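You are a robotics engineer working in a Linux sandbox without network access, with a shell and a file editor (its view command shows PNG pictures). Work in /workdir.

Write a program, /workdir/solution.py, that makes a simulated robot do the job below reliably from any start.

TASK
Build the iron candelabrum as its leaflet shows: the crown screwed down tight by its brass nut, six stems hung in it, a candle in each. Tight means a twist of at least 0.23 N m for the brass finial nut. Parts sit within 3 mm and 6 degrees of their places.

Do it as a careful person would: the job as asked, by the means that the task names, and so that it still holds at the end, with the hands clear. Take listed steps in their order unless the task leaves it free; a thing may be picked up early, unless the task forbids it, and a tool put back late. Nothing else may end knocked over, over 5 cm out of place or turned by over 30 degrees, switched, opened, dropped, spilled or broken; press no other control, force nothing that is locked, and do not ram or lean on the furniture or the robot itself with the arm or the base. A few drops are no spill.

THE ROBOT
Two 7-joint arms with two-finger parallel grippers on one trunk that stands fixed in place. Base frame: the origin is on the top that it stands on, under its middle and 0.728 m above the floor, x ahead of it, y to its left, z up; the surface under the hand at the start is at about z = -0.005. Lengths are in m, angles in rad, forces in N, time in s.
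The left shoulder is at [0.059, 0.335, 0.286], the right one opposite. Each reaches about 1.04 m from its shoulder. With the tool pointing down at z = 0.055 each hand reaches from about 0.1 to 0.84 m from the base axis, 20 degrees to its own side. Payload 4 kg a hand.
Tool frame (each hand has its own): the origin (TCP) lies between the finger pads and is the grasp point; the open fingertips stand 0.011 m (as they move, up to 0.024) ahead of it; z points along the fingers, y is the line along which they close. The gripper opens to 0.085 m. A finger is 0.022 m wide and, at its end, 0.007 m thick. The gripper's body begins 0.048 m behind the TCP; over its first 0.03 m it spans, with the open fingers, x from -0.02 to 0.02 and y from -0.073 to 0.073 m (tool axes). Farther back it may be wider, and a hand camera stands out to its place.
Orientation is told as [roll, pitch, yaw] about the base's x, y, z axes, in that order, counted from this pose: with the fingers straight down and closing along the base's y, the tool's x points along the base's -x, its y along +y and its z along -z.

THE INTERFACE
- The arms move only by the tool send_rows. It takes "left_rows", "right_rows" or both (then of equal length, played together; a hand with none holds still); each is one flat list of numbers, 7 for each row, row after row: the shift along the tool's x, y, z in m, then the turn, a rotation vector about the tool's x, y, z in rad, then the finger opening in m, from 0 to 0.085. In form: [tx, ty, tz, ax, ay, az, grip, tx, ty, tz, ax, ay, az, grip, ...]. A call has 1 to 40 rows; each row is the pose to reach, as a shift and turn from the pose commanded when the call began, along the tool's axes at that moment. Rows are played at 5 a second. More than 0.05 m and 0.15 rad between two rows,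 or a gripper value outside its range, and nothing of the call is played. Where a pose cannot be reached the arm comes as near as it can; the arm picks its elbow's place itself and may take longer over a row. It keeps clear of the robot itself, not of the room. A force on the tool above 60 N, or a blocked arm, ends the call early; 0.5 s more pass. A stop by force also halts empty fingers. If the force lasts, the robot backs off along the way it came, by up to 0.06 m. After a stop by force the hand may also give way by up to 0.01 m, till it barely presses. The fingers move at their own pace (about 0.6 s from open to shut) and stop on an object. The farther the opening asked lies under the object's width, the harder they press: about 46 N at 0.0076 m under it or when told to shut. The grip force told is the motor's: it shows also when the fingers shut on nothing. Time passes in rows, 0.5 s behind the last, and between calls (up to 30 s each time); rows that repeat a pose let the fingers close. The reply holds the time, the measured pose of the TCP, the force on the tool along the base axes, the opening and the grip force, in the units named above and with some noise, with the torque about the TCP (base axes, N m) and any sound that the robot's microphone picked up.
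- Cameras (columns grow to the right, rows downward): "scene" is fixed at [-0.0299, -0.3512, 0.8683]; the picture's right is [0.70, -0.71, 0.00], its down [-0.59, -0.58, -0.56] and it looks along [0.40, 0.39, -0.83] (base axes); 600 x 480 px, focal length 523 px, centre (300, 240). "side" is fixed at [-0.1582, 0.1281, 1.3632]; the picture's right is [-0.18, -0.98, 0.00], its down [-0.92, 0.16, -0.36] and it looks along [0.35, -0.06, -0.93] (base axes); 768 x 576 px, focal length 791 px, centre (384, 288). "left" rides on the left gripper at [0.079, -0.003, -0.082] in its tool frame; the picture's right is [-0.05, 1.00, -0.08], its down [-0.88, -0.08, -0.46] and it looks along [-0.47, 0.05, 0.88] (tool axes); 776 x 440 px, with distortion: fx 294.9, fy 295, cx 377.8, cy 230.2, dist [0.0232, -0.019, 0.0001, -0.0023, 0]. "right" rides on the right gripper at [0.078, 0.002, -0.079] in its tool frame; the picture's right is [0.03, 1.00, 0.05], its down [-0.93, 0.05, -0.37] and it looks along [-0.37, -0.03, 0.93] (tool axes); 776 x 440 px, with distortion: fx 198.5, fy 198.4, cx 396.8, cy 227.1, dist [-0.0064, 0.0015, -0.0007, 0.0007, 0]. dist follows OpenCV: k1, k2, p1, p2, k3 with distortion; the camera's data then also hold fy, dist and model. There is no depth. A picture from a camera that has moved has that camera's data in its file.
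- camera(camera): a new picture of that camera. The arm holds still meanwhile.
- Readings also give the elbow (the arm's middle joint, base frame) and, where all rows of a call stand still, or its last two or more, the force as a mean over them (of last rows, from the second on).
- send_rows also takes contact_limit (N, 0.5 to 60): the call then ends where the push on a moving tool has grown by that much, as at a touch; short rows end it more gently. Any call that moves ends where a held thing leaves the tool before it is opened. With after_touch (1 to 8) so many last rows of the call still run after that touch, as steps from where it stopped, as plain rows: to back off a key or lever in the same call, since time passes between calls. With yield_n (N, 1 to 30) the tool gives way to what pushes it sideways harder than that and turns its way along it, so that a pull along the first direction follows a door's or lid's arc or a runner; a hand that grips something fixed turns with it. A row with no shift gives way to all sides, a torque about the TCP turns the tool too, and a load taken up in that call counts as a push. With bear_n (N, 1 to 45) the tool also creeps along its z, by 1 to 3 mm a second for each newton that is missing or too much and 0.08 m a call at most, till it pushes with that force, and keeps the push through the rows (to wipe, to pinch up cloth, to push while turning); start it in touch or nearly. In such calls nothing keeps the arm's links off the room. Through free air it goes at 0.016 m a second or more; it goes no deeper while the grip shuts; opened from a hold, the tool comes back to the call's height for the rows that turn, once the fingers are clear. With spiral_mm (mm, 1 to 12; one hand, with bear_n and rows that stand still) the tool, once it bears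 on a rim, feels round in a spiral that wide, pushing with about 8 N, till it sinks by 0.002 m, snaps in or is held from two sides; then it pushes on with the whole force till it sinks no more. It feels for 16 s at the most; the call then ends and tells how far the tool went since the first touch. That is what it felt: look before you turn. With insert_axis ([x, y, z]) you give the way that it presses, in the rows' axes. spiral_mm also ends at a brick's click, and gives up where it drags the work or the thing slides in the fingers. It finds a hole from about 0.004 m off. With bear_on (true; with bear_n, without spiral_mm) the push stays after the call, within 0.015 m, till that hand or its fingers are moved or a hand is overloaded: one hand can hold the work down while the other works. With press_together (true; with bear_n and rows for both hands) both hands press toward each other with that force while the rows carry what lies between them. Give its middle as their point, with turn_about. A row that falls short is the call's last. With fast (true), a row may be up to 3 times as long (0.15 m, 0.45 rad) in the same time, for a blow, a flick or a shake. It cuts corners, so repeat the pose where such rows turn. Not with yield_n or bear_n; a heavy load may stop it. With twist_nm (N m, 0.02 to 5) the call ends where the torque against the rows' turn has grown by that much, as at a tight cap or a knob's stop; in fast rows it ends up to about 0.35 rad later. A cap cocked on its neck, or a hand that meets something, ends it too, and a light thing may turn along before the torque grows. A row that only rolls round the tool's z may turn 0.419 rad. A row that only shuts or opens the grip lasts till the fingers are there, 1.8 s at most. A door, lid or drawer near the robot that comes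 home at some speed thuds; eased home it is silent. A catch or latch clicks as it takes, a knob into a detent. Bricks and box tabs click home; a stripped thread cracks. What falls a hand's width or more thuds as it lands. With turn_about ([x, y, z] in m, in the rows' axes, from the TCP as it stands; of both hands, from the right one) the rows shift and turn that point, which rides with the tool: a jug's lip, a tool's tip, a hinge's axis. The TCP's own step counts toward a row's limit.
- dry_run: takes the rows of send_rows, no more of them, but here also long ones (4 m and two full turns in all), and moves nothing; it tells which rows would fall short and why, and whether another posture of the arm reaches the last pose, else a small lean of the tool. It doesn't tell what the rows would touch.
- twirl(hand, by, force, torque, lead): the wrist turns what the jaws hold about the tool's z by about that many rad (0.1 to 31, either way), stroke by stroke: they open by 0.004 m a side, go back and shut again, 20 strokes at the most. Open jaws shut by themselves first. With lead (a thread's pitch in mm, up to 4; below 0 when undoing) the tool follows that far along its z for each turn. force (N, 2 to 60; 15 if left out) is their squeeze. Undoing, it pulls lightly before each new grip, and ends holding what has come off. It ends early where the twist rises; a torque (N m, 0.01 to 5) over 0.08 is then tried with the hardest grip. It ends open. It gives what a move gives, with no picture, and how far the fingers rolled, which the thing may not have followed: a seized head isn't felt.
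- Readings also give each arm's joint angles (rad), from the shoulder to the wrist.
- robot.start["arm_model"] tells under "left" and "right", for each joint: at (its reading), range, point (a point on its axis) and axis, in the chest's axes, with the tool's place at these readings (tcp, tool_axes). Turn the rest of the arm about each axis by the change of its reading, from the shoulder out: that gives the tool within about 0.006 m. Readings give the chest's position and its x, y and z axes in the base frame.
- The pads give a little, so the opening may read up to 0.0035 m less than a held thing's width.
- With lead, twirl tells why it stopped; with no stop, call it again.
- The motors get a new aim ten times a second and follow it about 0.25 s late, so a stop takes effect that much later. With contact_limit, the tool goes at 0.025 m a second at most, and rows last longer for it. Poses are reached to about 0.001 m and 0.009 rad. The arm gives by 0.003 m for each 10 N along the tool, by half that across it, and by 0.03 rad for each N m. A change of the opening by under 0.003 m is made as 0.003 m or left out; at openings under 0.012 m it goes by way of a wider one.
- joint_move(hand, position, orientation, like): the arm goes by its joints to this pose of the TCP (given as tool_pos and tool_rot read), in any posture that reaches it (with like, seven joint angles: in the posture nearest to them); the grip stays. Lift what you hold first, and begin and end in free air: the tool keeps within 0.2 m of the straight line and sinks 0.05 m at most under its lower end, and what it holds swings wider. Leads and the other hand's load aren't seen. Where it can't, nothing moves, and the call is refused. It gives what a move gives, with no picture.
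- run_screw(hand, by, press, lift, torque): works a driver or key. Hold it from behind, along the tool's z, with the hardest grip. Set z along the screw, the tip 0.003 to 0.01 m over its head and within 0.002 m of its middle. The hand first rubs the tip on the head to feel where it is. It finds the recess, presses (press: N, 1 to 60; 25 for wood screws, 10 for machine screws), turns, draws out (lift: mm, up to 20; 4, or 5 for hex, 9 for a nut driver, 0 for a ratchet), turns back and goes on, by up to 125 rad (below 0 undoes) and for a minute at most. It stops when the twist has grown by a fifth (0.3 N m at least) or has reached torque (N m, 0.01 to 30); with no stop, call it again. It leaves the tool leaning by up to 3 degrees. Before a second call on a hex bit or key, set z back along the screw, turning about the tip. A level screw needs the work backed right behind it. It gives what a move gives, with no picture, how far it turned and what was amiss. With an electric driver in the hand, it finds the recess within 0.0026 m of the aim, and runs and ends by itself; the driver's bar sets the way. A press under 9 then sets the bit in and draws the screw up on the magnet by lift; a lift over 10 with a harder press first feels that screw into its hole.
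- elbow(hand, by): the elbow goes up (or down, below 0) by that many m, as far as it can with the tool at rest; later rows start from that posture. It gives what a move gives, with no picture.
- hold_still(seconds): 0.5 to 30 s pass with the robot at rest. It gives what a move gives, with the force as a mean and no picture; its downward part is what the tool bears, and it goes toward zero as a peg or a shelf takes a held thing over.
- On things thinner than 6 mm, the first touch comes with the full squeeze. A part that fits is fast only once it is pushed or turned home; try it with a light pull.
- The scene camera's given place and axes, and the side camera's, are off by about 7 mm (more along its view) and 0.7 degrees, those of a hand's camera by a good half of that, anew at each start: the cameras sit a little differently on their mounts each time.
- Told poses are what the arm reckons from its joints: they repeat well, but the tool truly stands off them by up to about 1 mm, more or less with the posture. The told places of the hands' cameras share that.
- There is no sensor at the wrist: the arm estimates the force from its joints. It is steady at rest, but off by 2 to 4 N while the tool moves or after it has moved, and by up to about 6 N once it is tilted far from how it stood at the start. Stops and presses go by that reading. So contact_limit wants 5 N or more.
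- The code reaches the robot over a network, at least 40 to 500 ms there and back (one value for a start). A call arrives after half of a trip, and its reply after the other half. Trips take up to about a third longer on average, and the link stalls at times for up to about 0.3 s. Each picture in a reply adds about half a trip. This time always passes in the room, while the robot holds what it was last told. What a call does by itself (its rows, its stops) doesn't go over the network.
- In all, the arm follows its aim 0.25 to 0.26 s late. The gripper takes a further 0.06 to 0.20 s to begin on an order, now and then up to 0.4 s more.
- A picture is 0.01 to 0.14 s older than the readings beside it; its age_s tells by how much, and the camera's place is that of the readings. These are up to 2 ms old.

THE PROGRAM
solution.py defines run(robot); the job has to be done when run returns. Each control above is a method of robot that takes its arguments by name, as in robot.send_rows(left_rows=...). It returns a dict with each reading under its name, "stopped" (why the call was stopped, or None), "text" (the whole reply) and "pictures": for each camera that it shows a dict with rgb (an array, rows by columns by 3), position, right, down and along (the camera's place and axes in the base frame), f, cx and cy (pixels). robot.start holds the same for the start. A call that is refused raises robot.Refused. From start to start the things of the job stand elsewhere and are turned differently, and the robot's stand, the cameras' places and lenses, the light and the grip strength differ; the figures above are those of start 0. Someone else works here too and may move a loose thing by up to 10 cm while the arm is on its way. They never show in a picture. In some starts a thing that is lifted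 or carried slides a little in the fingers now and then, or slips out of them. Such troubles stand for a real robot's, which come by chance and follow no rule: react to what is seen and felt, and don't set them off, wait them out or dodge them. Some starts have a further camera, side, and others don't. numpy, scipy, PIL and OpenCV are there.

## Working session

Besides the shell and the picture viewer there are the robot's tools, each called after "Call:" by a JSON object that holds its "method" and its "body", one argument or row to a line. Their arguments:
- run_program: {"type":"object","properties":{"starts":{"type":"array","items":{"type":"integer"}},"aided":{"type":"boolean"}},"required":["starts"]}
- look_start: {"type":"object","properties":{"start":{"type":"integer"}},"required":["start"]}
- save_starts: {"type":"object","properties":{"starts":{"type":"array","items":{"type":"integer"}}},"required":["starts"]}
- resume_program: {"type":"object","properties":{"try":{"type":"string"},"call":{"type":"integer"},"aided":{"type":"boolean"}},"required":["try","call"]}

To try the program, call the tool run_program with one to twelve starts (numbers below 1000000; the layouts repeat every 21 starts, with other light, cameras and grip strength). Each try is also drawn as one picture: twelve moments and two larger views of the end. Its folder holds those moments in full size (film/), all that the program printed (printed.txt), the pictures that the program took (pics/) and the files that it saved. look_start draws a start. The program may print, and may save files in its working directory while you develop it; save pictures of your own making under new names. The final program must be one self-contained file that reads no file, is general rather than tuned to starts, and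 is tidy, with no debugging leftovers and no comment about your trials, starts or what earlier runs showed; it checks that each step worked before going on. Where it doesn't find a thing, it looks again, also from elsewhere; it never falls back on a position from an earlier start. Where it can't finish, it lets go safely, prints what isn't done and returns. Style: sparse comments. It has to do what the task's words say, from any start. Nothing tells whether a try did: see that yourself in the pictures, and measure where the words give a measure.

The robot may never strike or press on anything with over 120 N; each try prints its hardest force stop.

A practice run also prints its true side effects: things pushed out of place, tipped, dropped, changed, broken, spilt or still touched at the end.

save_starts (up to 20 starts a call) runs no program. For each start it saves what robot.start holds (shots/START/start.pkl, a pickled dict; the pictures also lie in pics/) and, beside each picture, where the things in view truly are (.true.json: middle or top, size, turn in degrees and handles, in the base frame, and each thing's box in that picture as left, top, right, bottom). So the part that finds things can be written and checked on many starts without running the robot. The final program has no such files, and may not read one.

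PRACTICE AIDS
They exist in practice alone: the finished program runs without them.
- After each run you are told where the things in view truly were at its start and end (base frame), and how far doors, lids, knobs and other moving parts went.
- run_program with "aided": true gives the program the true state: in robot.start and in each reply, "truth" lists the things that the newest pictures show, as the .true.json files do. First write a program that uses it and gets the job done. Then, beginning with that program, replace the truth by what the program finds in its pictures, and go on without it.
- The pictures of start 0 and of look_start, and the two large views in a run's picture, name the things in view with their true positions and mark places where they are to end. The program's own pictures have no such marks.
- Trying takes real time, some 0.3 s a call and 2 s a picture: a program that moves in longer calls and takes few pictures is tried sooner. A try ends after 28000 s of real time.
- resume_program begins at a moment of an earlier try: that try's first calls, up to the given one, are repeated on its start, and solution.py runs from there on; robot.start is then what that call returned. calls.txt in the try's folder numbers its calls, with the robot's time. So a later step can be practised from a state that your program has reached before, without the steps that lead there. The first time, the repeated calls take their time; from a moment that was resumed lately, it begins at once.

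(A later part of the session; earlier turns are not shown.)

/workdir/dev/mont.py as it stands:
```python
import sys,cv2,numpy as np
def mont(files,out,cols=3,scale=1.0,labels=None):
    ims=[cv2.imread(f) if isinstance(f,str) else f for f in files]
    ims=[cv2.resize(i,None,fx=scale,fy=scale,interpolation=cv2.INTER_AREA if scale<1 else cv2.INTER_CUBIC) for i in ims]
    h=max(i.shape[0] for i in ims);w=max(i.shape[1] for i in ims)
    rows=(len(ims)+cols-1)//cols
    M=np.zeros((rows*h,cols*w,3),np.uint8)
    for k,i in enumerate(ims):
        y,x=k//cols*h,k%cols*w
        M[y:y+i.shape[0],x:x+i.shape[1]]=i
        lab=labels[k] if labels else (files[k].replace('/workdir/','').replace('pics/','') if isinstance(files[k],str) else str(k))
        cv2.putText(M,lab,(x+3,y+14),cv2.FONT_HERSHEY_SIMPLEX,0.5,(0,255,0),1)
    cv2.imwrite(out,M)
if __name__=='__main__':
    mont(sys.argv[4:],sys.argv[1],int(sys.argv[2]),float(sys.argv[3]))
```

View /workdir/v/a.png

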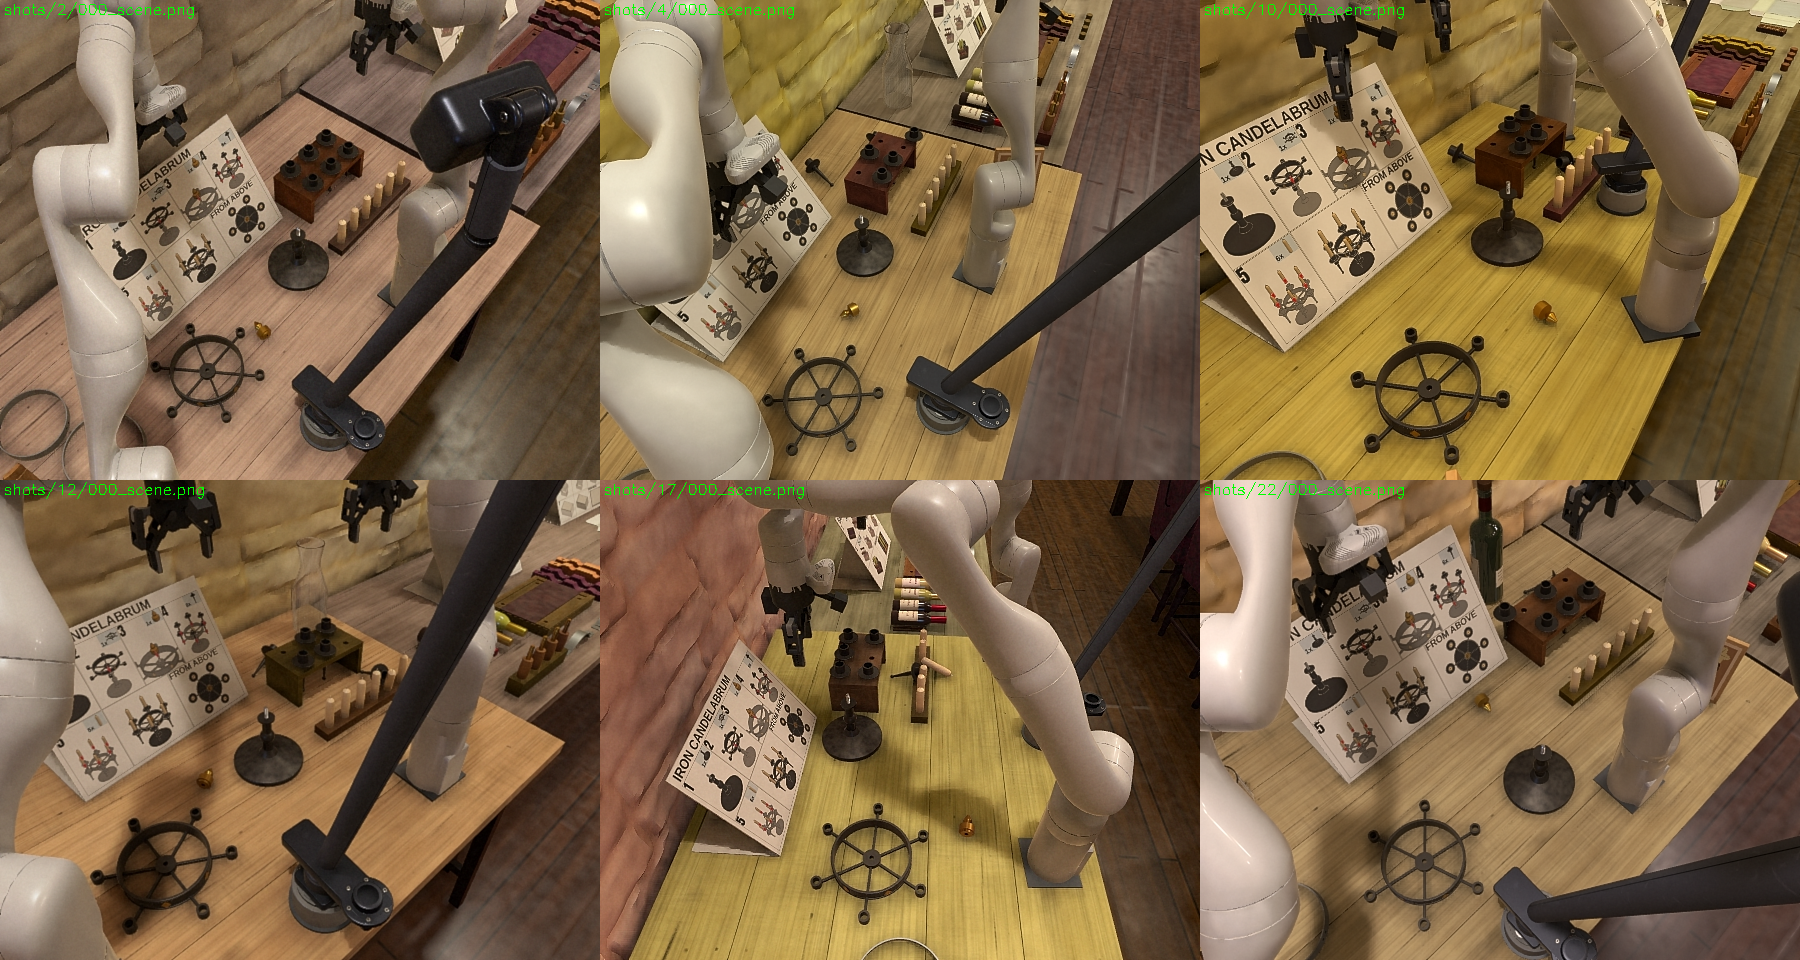

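View /workdir/v/b.png

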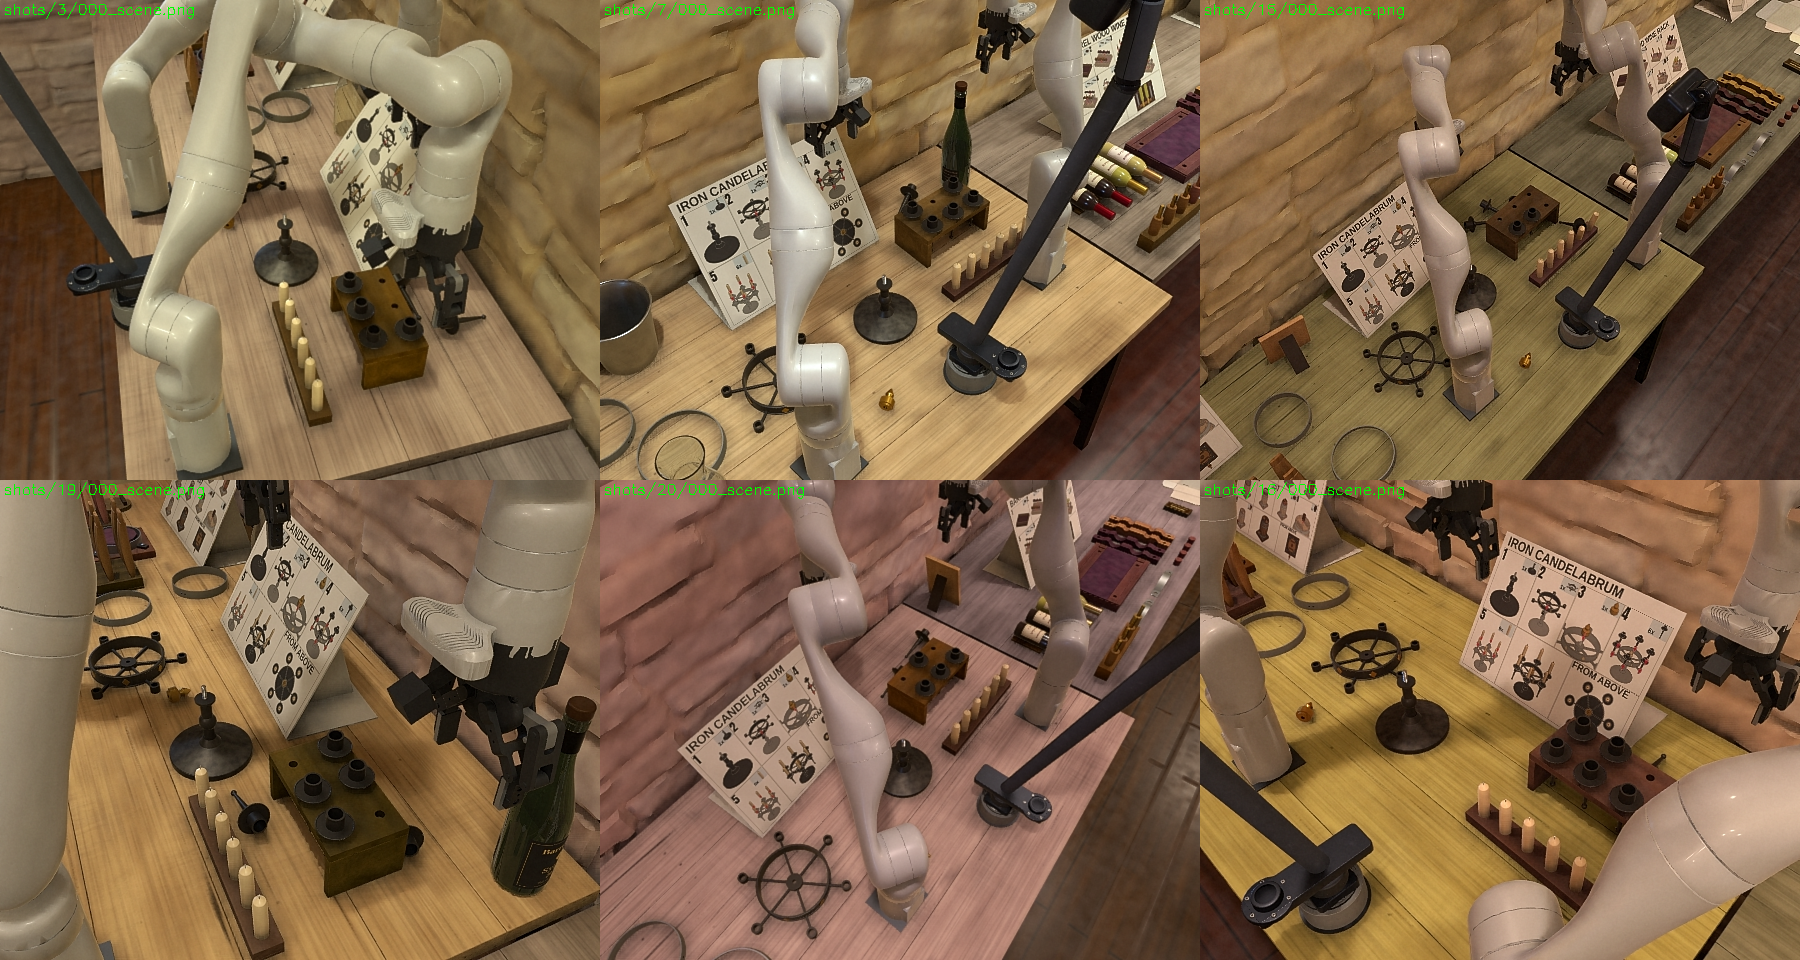

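```bash
cd /workdir; cat > dev/base0.py <<'E'
import numpy as np, cv2, pickle
from scipy.spatial.transform import Rotation as Rot
R0=np.diag([-1.,1.,-1.])
def rpy2R(r): return Rot.from_euler('xyz',r).as_matrix()@R0
def R2rpy(R): return Rot.from_matrix(R@R0.T).as_euler('xyz')
class Arm:
    def __init__(s,robot,name):
        s.robot=robot;s.name=name
        s.p=np.array(robot.start[name+'_tool_pos']);s.R=rpy2R(robot.start[name+'_tool_rot']);s.g=min(0.085,robot.start[name+'_gripper_width'])
    def move(s,p=None,R=None,g=None,v=0.04,w=0.13,hold=0,**kw):
        p=s.p if p is None else np.array(p,float);R=s.R if R is None else R;g=s.g if g is None else g
        rv=Rot.from_matrix(s.R.T@R).as_rotvec();d=p-s.p
        n=max(1,int(np.ceil(max(np.linalg.norm(d)/v,np.linalg.norm(rv)/w))))
        P=[(s.p+d*k/n,s.R@Rot.from_rotvec(rv*k/n).as_matrix()) for k in range(1,n+1)]+[(p,R)]*hold
        for i in range(0,len(P),40):
            rows=[]
            for q,Q in P[i:i+40]:
                rows+=list(s.R.T@(q-s.p))+list(Rot.from_matrix(s.R.T@Q).as_rotvec())+[g]
            r=s.robot.send_rows(**{s.name+'_rows':[float(x) for x in rows]},**kw)
            s.p,s.R,s.g=q,Q,g
            if r['stopped']:
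                print('STOP',r['stopped']);s.p=np.array(r[s.name+'_tool_pos']);s.R=rpy2R(r[s.name+'_tool_rot']);break
        print(s.name,'cmd',s.p.round(4),R2rpy(s.R).round(3),'meas',r[s.name+'_tool_pos'],r[s.name+'_tool_rot'],r[s.name+'_ft_force'],r[s.name+'_gripper_width'],r[s.name+'_joint angles'],list(r.get('pictures',{})),r['t'])
        return r
E
cat dev/base0.py > solution.py; cat >> solution.py <<'E'
def run(robot):
    L=Arm(robot,'left');R=Arm(robot,'right')
    print([m for m in dir(robot) if not m.startswith('_')])
    r=L.move([0.42,0.27,0.30],rpy2R([0,-0.35,0.17]))
    print(r['text'])
    r=robot.camera(camera='left');print(r['text'],r.keys())
    L.move([0.44,0.35,0.25]);robot.camera(camera='left')
    L.move([0.47,0.19,0.25]);robot.camera(camera='left')
    L.move([0.40,0.19,0.20],rpy2R([0,-0.1,0.17]));robot.camera(camera='left')
    L.move([0.38,0.33,0.20],rpy2R([0,-0.1,0.17]));robot.camera(camera='left')
    L.move([0.28,0.43,0.12],rpy2R([0,0,0]));robot.camera(camera='left')
    L.move([0.30,0.43,0.05],rpy2R([0,0,0]));robot.camera(camera='left')
    L.move([0.26,0.30,0.15],rpy2R([0,0,0]))
    L.move([0.21,0.217,0.15],rpy2R([0,0,0]))
    L.move([0.21,0.217,0.04],rpy2R([0,0,0]));robot.camera(camera='left')
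    L.move([0.21,0.217,0.2],rpy2R([0,0,0]))
    L.move([0.346,0.125,0.17],rpy2R([0,0,0]));robot.camera(camera='left')
    L.move([0.40,0.125,0.17],rpy2R([0,0,0]));robot.camera(camera='left')
    L.move([0.35,0.3,0.35],rpy2R([0,0,0]))
    R.move([0.45,-0.1,0.16]);robot.camera(camera='right')
    R.move([0.59,-0.14,0.14]);robot.camera(camera='right')
    R.move([0.30,-0.12,0.16]);R.move([0.30,-0.12,0.12]);robot.camera(camera='right')
    R.move(g=0.02,hold=3);robot.camera(camera='right')
    R.move(g=0.0,hold=3);robot.camera(camera='right')
    try:
        r=robot.dry_run(right_rows=[0,0,-0.1,0,0,0,0.085, 0,0,-0.1,0,1.5,0,0.085, 0,0,-0.1,0,0,3.0,0.085]);print(r)
    except Exception as e: print(e)
E
```

```text
(no output)
```

Call:
{"method": "run_program", "body": {
  "starts": [0],
  "aided": true
}}

```text
start 0: the program ran to its end; ended at 42 s after 36 calls; force stops 0; side effects: none; picture: runs/003_start0/film.png
truly, at the start (base frame, m): candelabrum foot middle [0.346, 0.125, 0.068], turned 40.0 degrees; iron crown ring middle [0.246, 0.43, 0.008], turned -88.0 degrees; iron candle stem middle [0.38, -0.032, 0.065], turned -84.0 degrees; thin dinner candle middle [0.247, -0.003, 0.046], turned -84.0 degrees; iron candle stem middle [0.387, -0.101, 0.065], turned -84.0 degrees; thin dinner candle middle [0.252, -0.051, 0.046], turned -84.0 degrees; iron candle stem middle [0.394, -0.17, 0.065], turned -84.0 degrees; thin dinner candle middle [0.257, -0.099, 0.046], turned -84.0 degrees; iron candle stem middle [0.449, -0.024, 0.065], turned -84.0 degrees; thin dinner candle middle [0.262, -0.147, 0.046], turned -84.0 degrees; iron candle stem middle [0.456, -0.094, 0.065], turned -84.0 degrees; thin dinner candle middle [0.267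, -0.195, 0.046], turned -84.0 degrees; iron candle stem middle [0.553, -0.141, 0.012], turned 133.0 degrees; thin dinner candle middle [0.272, -0.243, 0.046], turned -84.0 degrees; brass finial nut middle [0.18, 0.217, 0.01], turned 121.0 degrees; candelabrum leaflet middle [0.538, 0.282, 0.118], turned -80.0 degrees
truly, at the end (base frame, m): candelabrum foot middle [0.346, 0.125, 0.068], turned 40.0 degrees; iron crown ring middle [0.246, 0.43, 0.008], turned -88.0 degrees; iron candle stem middle [0.38, -0.032, 0.065], turned -84.0 degrees; thin dinner candle middle [0.247, -0.003, 0.046], turned -84.0 degrees; iron candle stem middle [0.387, -0.101, 0.065], turned -84.0 degrees; thin dinner candle middle [0.252, -0.051, 0.046], turned -84.0 degrees; iron candle stem middle [0.394, -0.17, 0.065], turned -84.0 degrees; thin dinner candle middle [0.257, -0.099, 0.046], turned -84.0 degrees; iron candle stem middle [0.449, -0.024, 0.065], turned -84.0 degrees; thin dinner candle middle [0.262, -0.147, 0.046], turned -84.0 degrees; iron candle stem middle [0.456, -0.094, 0.065], turned -84.0 degrees; thin dinner candle middle [0.267, -0.195, 0.046], turned -84.0 degrees; iron candle stem middle [0.553, -0.141, 0.012], turned 133.0 degrees; thin dinner candle middle [0.272, -0.243, 0.046], turned -84.0 degrees; brass finial nut middle [0.18, 0.217, 0.01], turned 121.0 degrees; small red wine bottle middle [0.302, -0.448, 0.014], turned 96.0 degrees
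': None, 'text': 'every row is in reach', 'every row is in reach': '', 'truth': [{'name': 'candelabrum foot', 'centre': [0.346, 0.125, 0.068], 'size': [0.145, 0.145, 0.146], 'yaw': 40.0, 'tilt': 0, 'foot_top_z': [-0.005, 0.141]}, {'name': 'iron crown ring', 'centre': [0.246, 0.43, 0.008], 'size': [0.242, 0.212, 0.027], 'yaw': -88.0, 'tilt': 0, 'foot_top_z': [-0.005, 0.022]}, {'name': 'iron candle stem', 'centre': [0.38, -0.032, 0.065], 'size': [0.052, 0.052, 0.111], 'yaw': -84.0, 'tilt': 0, 'foot_top_z': [0.01, 0.12]}, {'name': 'thin dinner candle', 'centre': [0.247, -0.003, 0.046], 'size': [0.019, 0.019, 0.091], 'yaw': -84.0, 'tilt': 0, 'foot_top_z': [0.001, 0.091]}, {'name': 'iron candle stem', 'centre': [0.387, -0.101, 0.065], 'size': [0.052, 0.052, 0.111], 'yaw': -84.0, 'tilt': 0, 'foot_top_z': [0.01, 0.12]}, {'name': 'thin dinner candle', 'centre': [0.252, -0.051, 0.046], 'size': [0.019, 0.019, 0.091], 'yaw': -84.0, 'tilt': 0, 'foot_top_z': [0.001, 0.091]}, {'name': 'iron candle stem', 'centre': [0.394, -0.17, 0.065], 'size': [0.052, 0.052, 0.111], 'yaw': -84.0, 'tilt': 0, 'foot_top_z': [0.01, 0.12]}, {'name': 'thin dinner candle', 'centre': [0.257, -0.099, 0.046], 'size': [0.019, 0.019, 0.091], 'yaw': -84.0, 'tilt': 0, 'foot_top_z': [0.001, 0.091]}, {'name': 'iron candle stem', 'centre': [0.449, -0.024, 0.065], 'size': [0.052, 0.052, 0.111], 'yaw': -84.0, 'tilt': 0, 'foot_top_z': [0.01, 0.12]}, {'name': 'thin dinner candle', 'centre': [0.262, -0.147, 0.046], 'size': [0.019, 0.019, 0.091], 'yaw': -84.0, 'tilt': 0, 'foot_top_z': [0.001, 0.091]}, {'name': 'iron candle stem', 'centre': [0.456, -0.094, 0.065], 'size': [0.052, 0.052, 0.111], 'yaw': -84.0, 'tilt': 0, 'foot_top_z': [0.01, 0.12]}, {'name': 'thin dinner candle', 'centre': [0.267, -0.195, 0.046], 'size': [0.019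, 0.019, 0.091], 'yaw': -84.0, 'tilt': 0, 'foot_top_z': [0.001, 0.091]}, {'name': 'iron candle stem', 'centre': [0.553, -0.141, 0.012], 'size': [0.052, 0.052, 0.111], 'yaw': 133.0, 'tilt': 76, 'foot_top_z': [-0.035, 0.059]}, {'name': 'thin dinner candle', 'centre': [0.272, -0.243, 0.046], 'size': [0.019, 0.019, 0.091], 'yaw': -84.0, 'tilt': 0, 'foot_top_z': [0.001, 0.091]}, {'name': 'brass finial nut', 'centre': [0.18, 0.217, 0.01], 'size': [0.031, 0.031, 0.044], 'yaw': 121.0, 'tilt': 90, 'foot_top_z': [-0.005, 0.026]}, {'name': 'small red wine bottle', 'centre': [0.302, -0.448, 0.014], 'size': [0.046, 0.046, 0.17], 'yaw': 96.0, 'tilt': 90, 'foot_top_z': [-0.01, 0.039]}], 'pictures': {}}
```

```bash
cd /workdir; ls runs/*; ls runs/003_start0/*/; cut -c1-700 runs/003_start0/printed.txt | head -120; cat runs/003_start0/calls.txt | cut -c1-200 | head
```

```text
calls.txt
film
film.png
pics
printed.txt
solution.py
runs/003_start0/film/:
00_0s.png
01_6s.png
02_6s.png
03_13s.png
04_19s.png
05_24s.png
06_24s.png
07_29s.png
08_36s.png
09_42s.png
10_42s.png
11_42s.png

runs/003_start0/pics/:
000_left.json
000_left.png
000_right.json
000_right.png
000_scene.json
000_scene.png
000_side.json
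000_side.png
002_left.json
002_left.png
004_left.json
004_left.png
007_left.json
007_left.png
009_left.json
009_left.png
011_left.json
011_left.png
014_left.json
014_left.png
016_left.json
016_left.png
021_left.json
021_left.png
025_left.json
025_left.png
027_left.json
027_left.png
031_right.json
031_right.png
033_right.json
033_right.png
037_right.json
037_right.png
039_right.json
039_right.png
042_right.json
042_right.png
['Refused', 'start']
left cmd [0.42 0.27 0.3 ] [ 0.   -0.35  0.17] meas [0.4197, 0.27, 0.3008] [0.0, -0.349, 0.174] [1.2, 0.1, 0.2] 0.0853 [-0.346, -0.056, -0.595, 1.988, 0.143, 0.885, 2.641] [] 1.3
t: 1.3
left_tool_pos: [0.4197, 0.27, 0.3008]
left_tool_rot: [0.0, -0.349, 0.174]
left_ft_force: [1.2, 0.1, 0.2]
left_moment: [0.02, 0.03, -0.07]
left_gripper_width: 0.0853
left_grasp_force: 0.1
left_joint angles: [-0.346, -0.056, -0.595, 1.988, 0.143, 0.885, 2.641]
left_elbow: [0.0319, 0.3267, 0.706]
right_tool_pos: [0.4043, -0.2179, 0.3749]
right_tool_rot: [0.0, 0.002, 0.0]
right_ft_force: [0.1, -0.3, 0.1]
right_moment: [-0.01, 0.01, 0.01]
right_gripper_width: 0.0853
right_grasp_force: 0.0
right_joint angles: [-0.651, 0.368, -1.372, 1.489, 0.36, 1.576, 2.436]
right_elbow: [0.1689, -0.4272, 0.681]
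left joints allow a turn about the tool's z of: [0.349, -6.283]
chest position: [-0.0001, -0.0001, 0.2858]
chest axes: [[1.0, 0.0001, 0.0], [-0.0001, 1.0, 0.0], [0.0, 0.0, 1.0]]
taken dict_keys(['stopped', 'text', 'taken', 'truth', 'pictures'])
left cmd [0.44 0.35 0.25] [ 0.   -0.35  0.17] meas [0.4401, 0.3495, 0.2509] [0.002, -0.349, 0.173] [0.2, 0.8, -0.7] 0.0853 [-0.447, 0.035, -0.449, 2.091, 0.12, 0.679, 2.889] [] 3.6
left cmd [0.47 0.19 0.25] [ 0.   -0.35  0.17] meas [0.4699, 0.191, 0.25] [0.002, -0.349, 0.173] [1.2, -0.1, 0.1] 0.0853 [-0.047, 0.227, -0.623, 1.911, 0.494, 0.836, 2.124] [] 6.3
left cmd [0.4  0.19 0.2 ] [-0.   -0.1   0.17] meas [0.3996, 0.1904, 0.2002] [0.0, -0.098, 0.173] [1.0, 0.2, -0.6] 0.0853 [-0.113, 0.286, -0.675, 1.979, 0.312, 0.885, 2.241] [] 7.8
left cmd [0.38 0.33 0.2 ] [ 0.   -0.1   0.17] meas [0.38, 0.3292, 0.2003] [0.0, -0.098, 0.173] [1.4, 0.5, -0.1] 0.0853 [-0.552, 0.148, -0.632, 2.122, 0.154, 0.81, 2.796] [] 10.3
left cmd [0.28 0.43 0.12] [ 0.  0. -0.] meas [0.2804, 0.4304, 0.1198] [0.002, 0.0, 0.0] [1.0, -1.1, -0.3] 0.0853 [-1.18, 0.319, -0.906, 2.388, 0.454, 0.602, 3.06] [] 13.1
left cmd [0.3  0.43 0.05] [0. 0. 0.] meas [0.3002, 0.4298, 0.0501] [-0.002, 0.001, 0.0] [0.1, 0.6, 1.3] 0.0853 [-0.817, 0.525, -0.548, 2.426, 0.812, 0.368, 2.693] [] 14.4
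left cmd [0.26 0.3  0.15] [ 0.  0. -0.] meas [0.2594, 0.3001, 0.1503] [0.007, -0.002, 0.0] [-0.3, 2.6, -1.6] 0.0853 [-0.942, 0.098, -1.141, 2.433, 0.155, 0.672, 2.826] [] 16.3
left cmd [0.21  0.217 0.15 ] [0. 0. 0.] meas [0.2093, 0.2174, 0.1512] [0.005, -0.003, -0.002] [2.2, 1.7, -0.6] 0.0853 [-0.672, 0.031, -1.304, 2.463, 0.058, 0.672, 2.466] [] 17.6
left cmd [0.21  0.217 0.04 ] [0. 0. 0.] meas [0.2099, 0.2164, 0.1183] [0.002, 0.001, -0.002] [0.7, 0.2, -0.5] 0.0853 [-0.335, 0.25, -1.124, 2.527, 0.44, 0.55, 1.984] [] 19.0
left cmd [0.21  0.217 0.2  ] [0. 0. 0.] meas [0.2107, 0.2169, 0.2785] [0.0, 0.0, 0.0] [0.9, 1.2, -2.9] 0.0853 [-1.288, 0.422, -2.297, 2.15, 0.325, 1.295, 1.997] [] 21.9
left cmd [0.346 0.125 0.17 ] [0. 0. 0.] meas [0.3463, 0.1252, 0.2478] [0.002, 0.001, 0.0] [0.5, 1.7, -0.5] 0.0853 [-0.251, 0.377, -1.152, 1.843, 0.374, 1.168, 2.115] [] 24.3
left cmd [0.4   0.125 0.17 ] [0. 0. 0.] meas [0.4008, 0.1249, 0.2484] [0.0, 0.001, -0.002] [-1.2, 0.0, -0.4] 0.0853 [-0.202, 0.482, -1.086, 1.71, 0.449, 1.229, 2.15] [] 25.8
left cmd [0.35 0.3  0.35] [0. 0. 0.] meas [0.3511, 0.2999, 0.4285] [0.0, 0.0, -0.002] [-0.2, -0.8, -1.3] 0.0853 [-0.18, -0.044, -0.26, 1.511, -0.01, 1.672, 3.061] [] 29.4
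right cmd [ 0.45 -0.1   0.16] [0.    0.002 0.   ] meas [0.4505, -0.1005, 0.1595] [-0.002, 0.002, 0.0] [-0.2, -1.3, -2.3] 0.0853 [-0.075, 0.73, -1.007, 1.684, 0.675, 1.121, 2.011] [] 31.7
right cmd [ 0.59 -0.14  0.14] [0.    0.002 0.   ] meas [0.5908, -0.1403, 0.1396] [0.0, 0.003, 0.0] [0.2, -1.4, -1.1] 0.0853 [-0.091, 0.939, -0.927, 1.285, 0.74, 1.271, 2.3] [] 33.6
right cmd [ 0.3  -0.12  0.16] [0.    0.002 0.   ] meas [0.3001, -0.1201, 0.1601] [-0.002, -0.005, 0.0] [1.0, -1.1, -1.7] 0.0853 [-0.129, 0.482, -1.141, 2.107, 0.572, 0.904, 1.799] [] 36.1
right cmd [ 0.3  -0.12  0.12] [0.    0.002 0.   ] meas [0.2999, -0.1201, 0.1197] [-0.002, 0.002, 0.0] [1.7, -1.2, -0.3] 0.0853 [-0.033, 0.553, -1.028, 2.164, 0.681, 0.798, 1.703] [] 37.1
right cmd [ 0.3  -0.12  0.12] [0.    0.002 0.   ] meas [0.3003, -0.1202, 0.1201] [-0.002, 0.0, 0.0] [1.3, -0.9, -0.3] 0.0205 [-0.035, 0.552, -1.03, 2.164, 0.681, 0.796, 1.703] [] 39.5
right cmd [ 0.3  -0.12  0.12] [0.    0.002 0.   ] meas [0.3003, -0.1202, 0.12] [-0.002, 0.0, 0.0] [1.4, -1.0, -0.3] 0.0 [-0.035, 0.552, -1.03, 2.164, 0.681, 0.796, 1.703] [] 41.6
{'stopped': None, 'text': 'every row is in reach', 'every row is in reach': '', 'truth': [{'name': 'candelabrum foot', 'centre': [0.346, 0.125, 0.068], 'size': [0.145, 0.145, 0.146], 'yaw': 40.0, 'tilt': 0, 'foot_top_z': [-0.005, 0.141]}, {'name': 'iron crown ring', 'centre': [0.246, 0.43, 0.008], 'size': [0.242, 0.212, 0.027], 'yaw': -88.0, 'tilt': 0, 'foot_top_z': [-0.005, 0.022]}, {'name': 'iron candle stem', 'centre': [0.38, -0.032, 0.065], 'size': [0.052, 0.052, 0.111], 'yaw': -84.0, 'tilt': 0, 'foot_top_z': [0.01, 0.12]}, {'name': 'thin dinner candle', 'centre': [0.247, -0.003, 0.046], 'size': [0.019, 0.019, 0.091], 'yaw': -84.0, 'tilt': 0, 'foot_top_z': [0.001, 0.091]}, {'name':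 'iron
1 1.3 s send_rows
2 1.5 s camera
3 3.6 s send_rows
4 3.8 s camera
5 6.3 s send_rows
6 6.4 s camera
7 7.8 s send_rows
8 8.0 s camera
9 10.3 s send_rows
10 10.4 s camera
```

View /workdir/runs/003_start0/film.png

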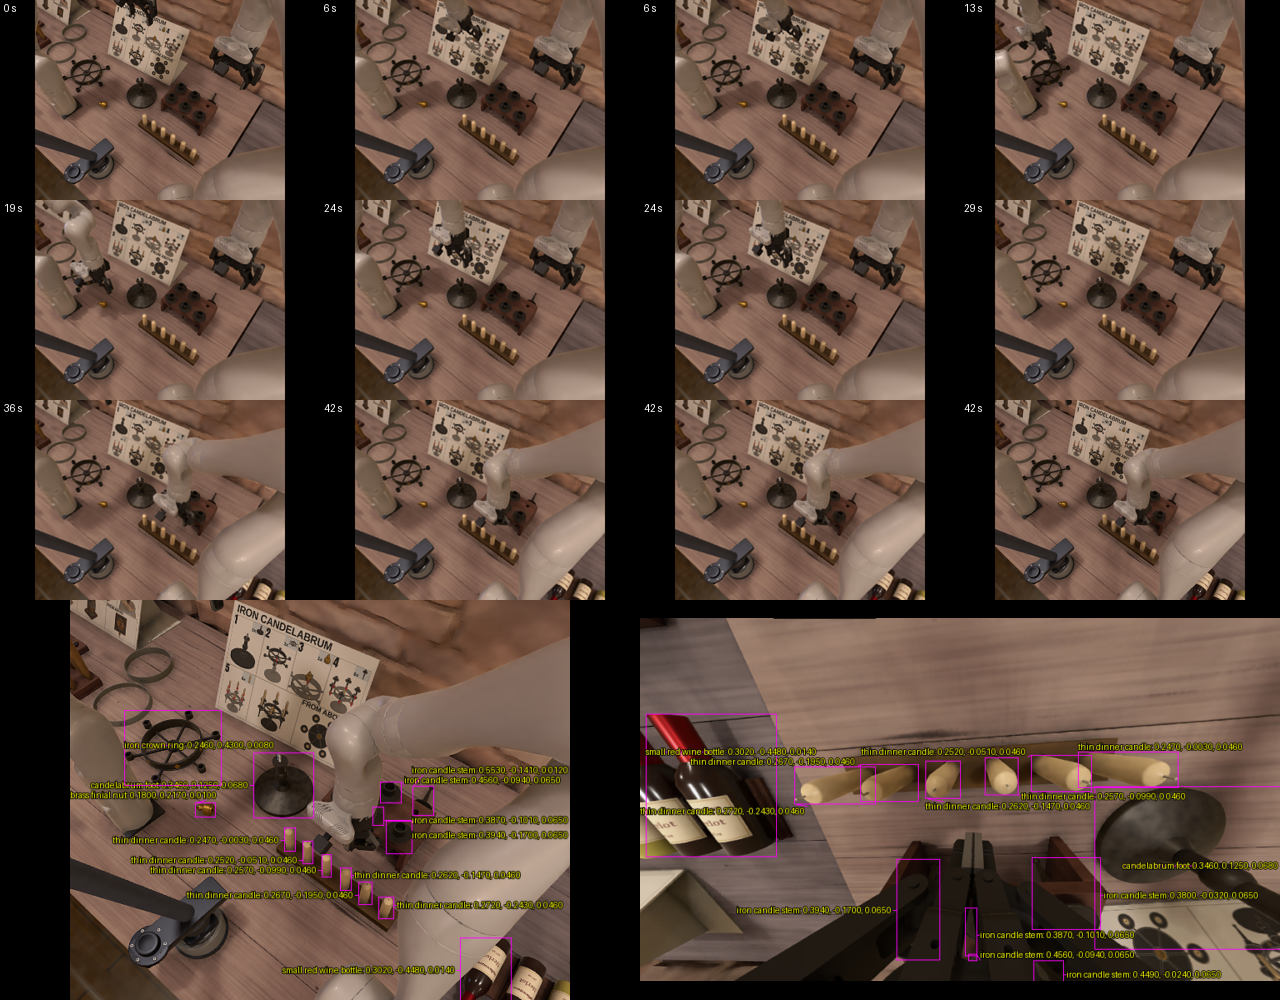

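```bash
cd /workdir; python3 -c "
import cv2,sys
sys.path.insert(0,'dev')
from mont import mont
P='runs/003_start0/pics/'
mont([cv2.rotate(cv2.imread(P+f'{k:03d}_left.png'),cv2.ROTATE_180) for k in (4,7,9,11)],'v/a.png',2,1.3)
mont([P+x+'.png' for x in ('014_left','016_left','021_left','025_left','031_right','033_right')],'v/b.png',2,1.25)
"
```

```text
(no output)
```

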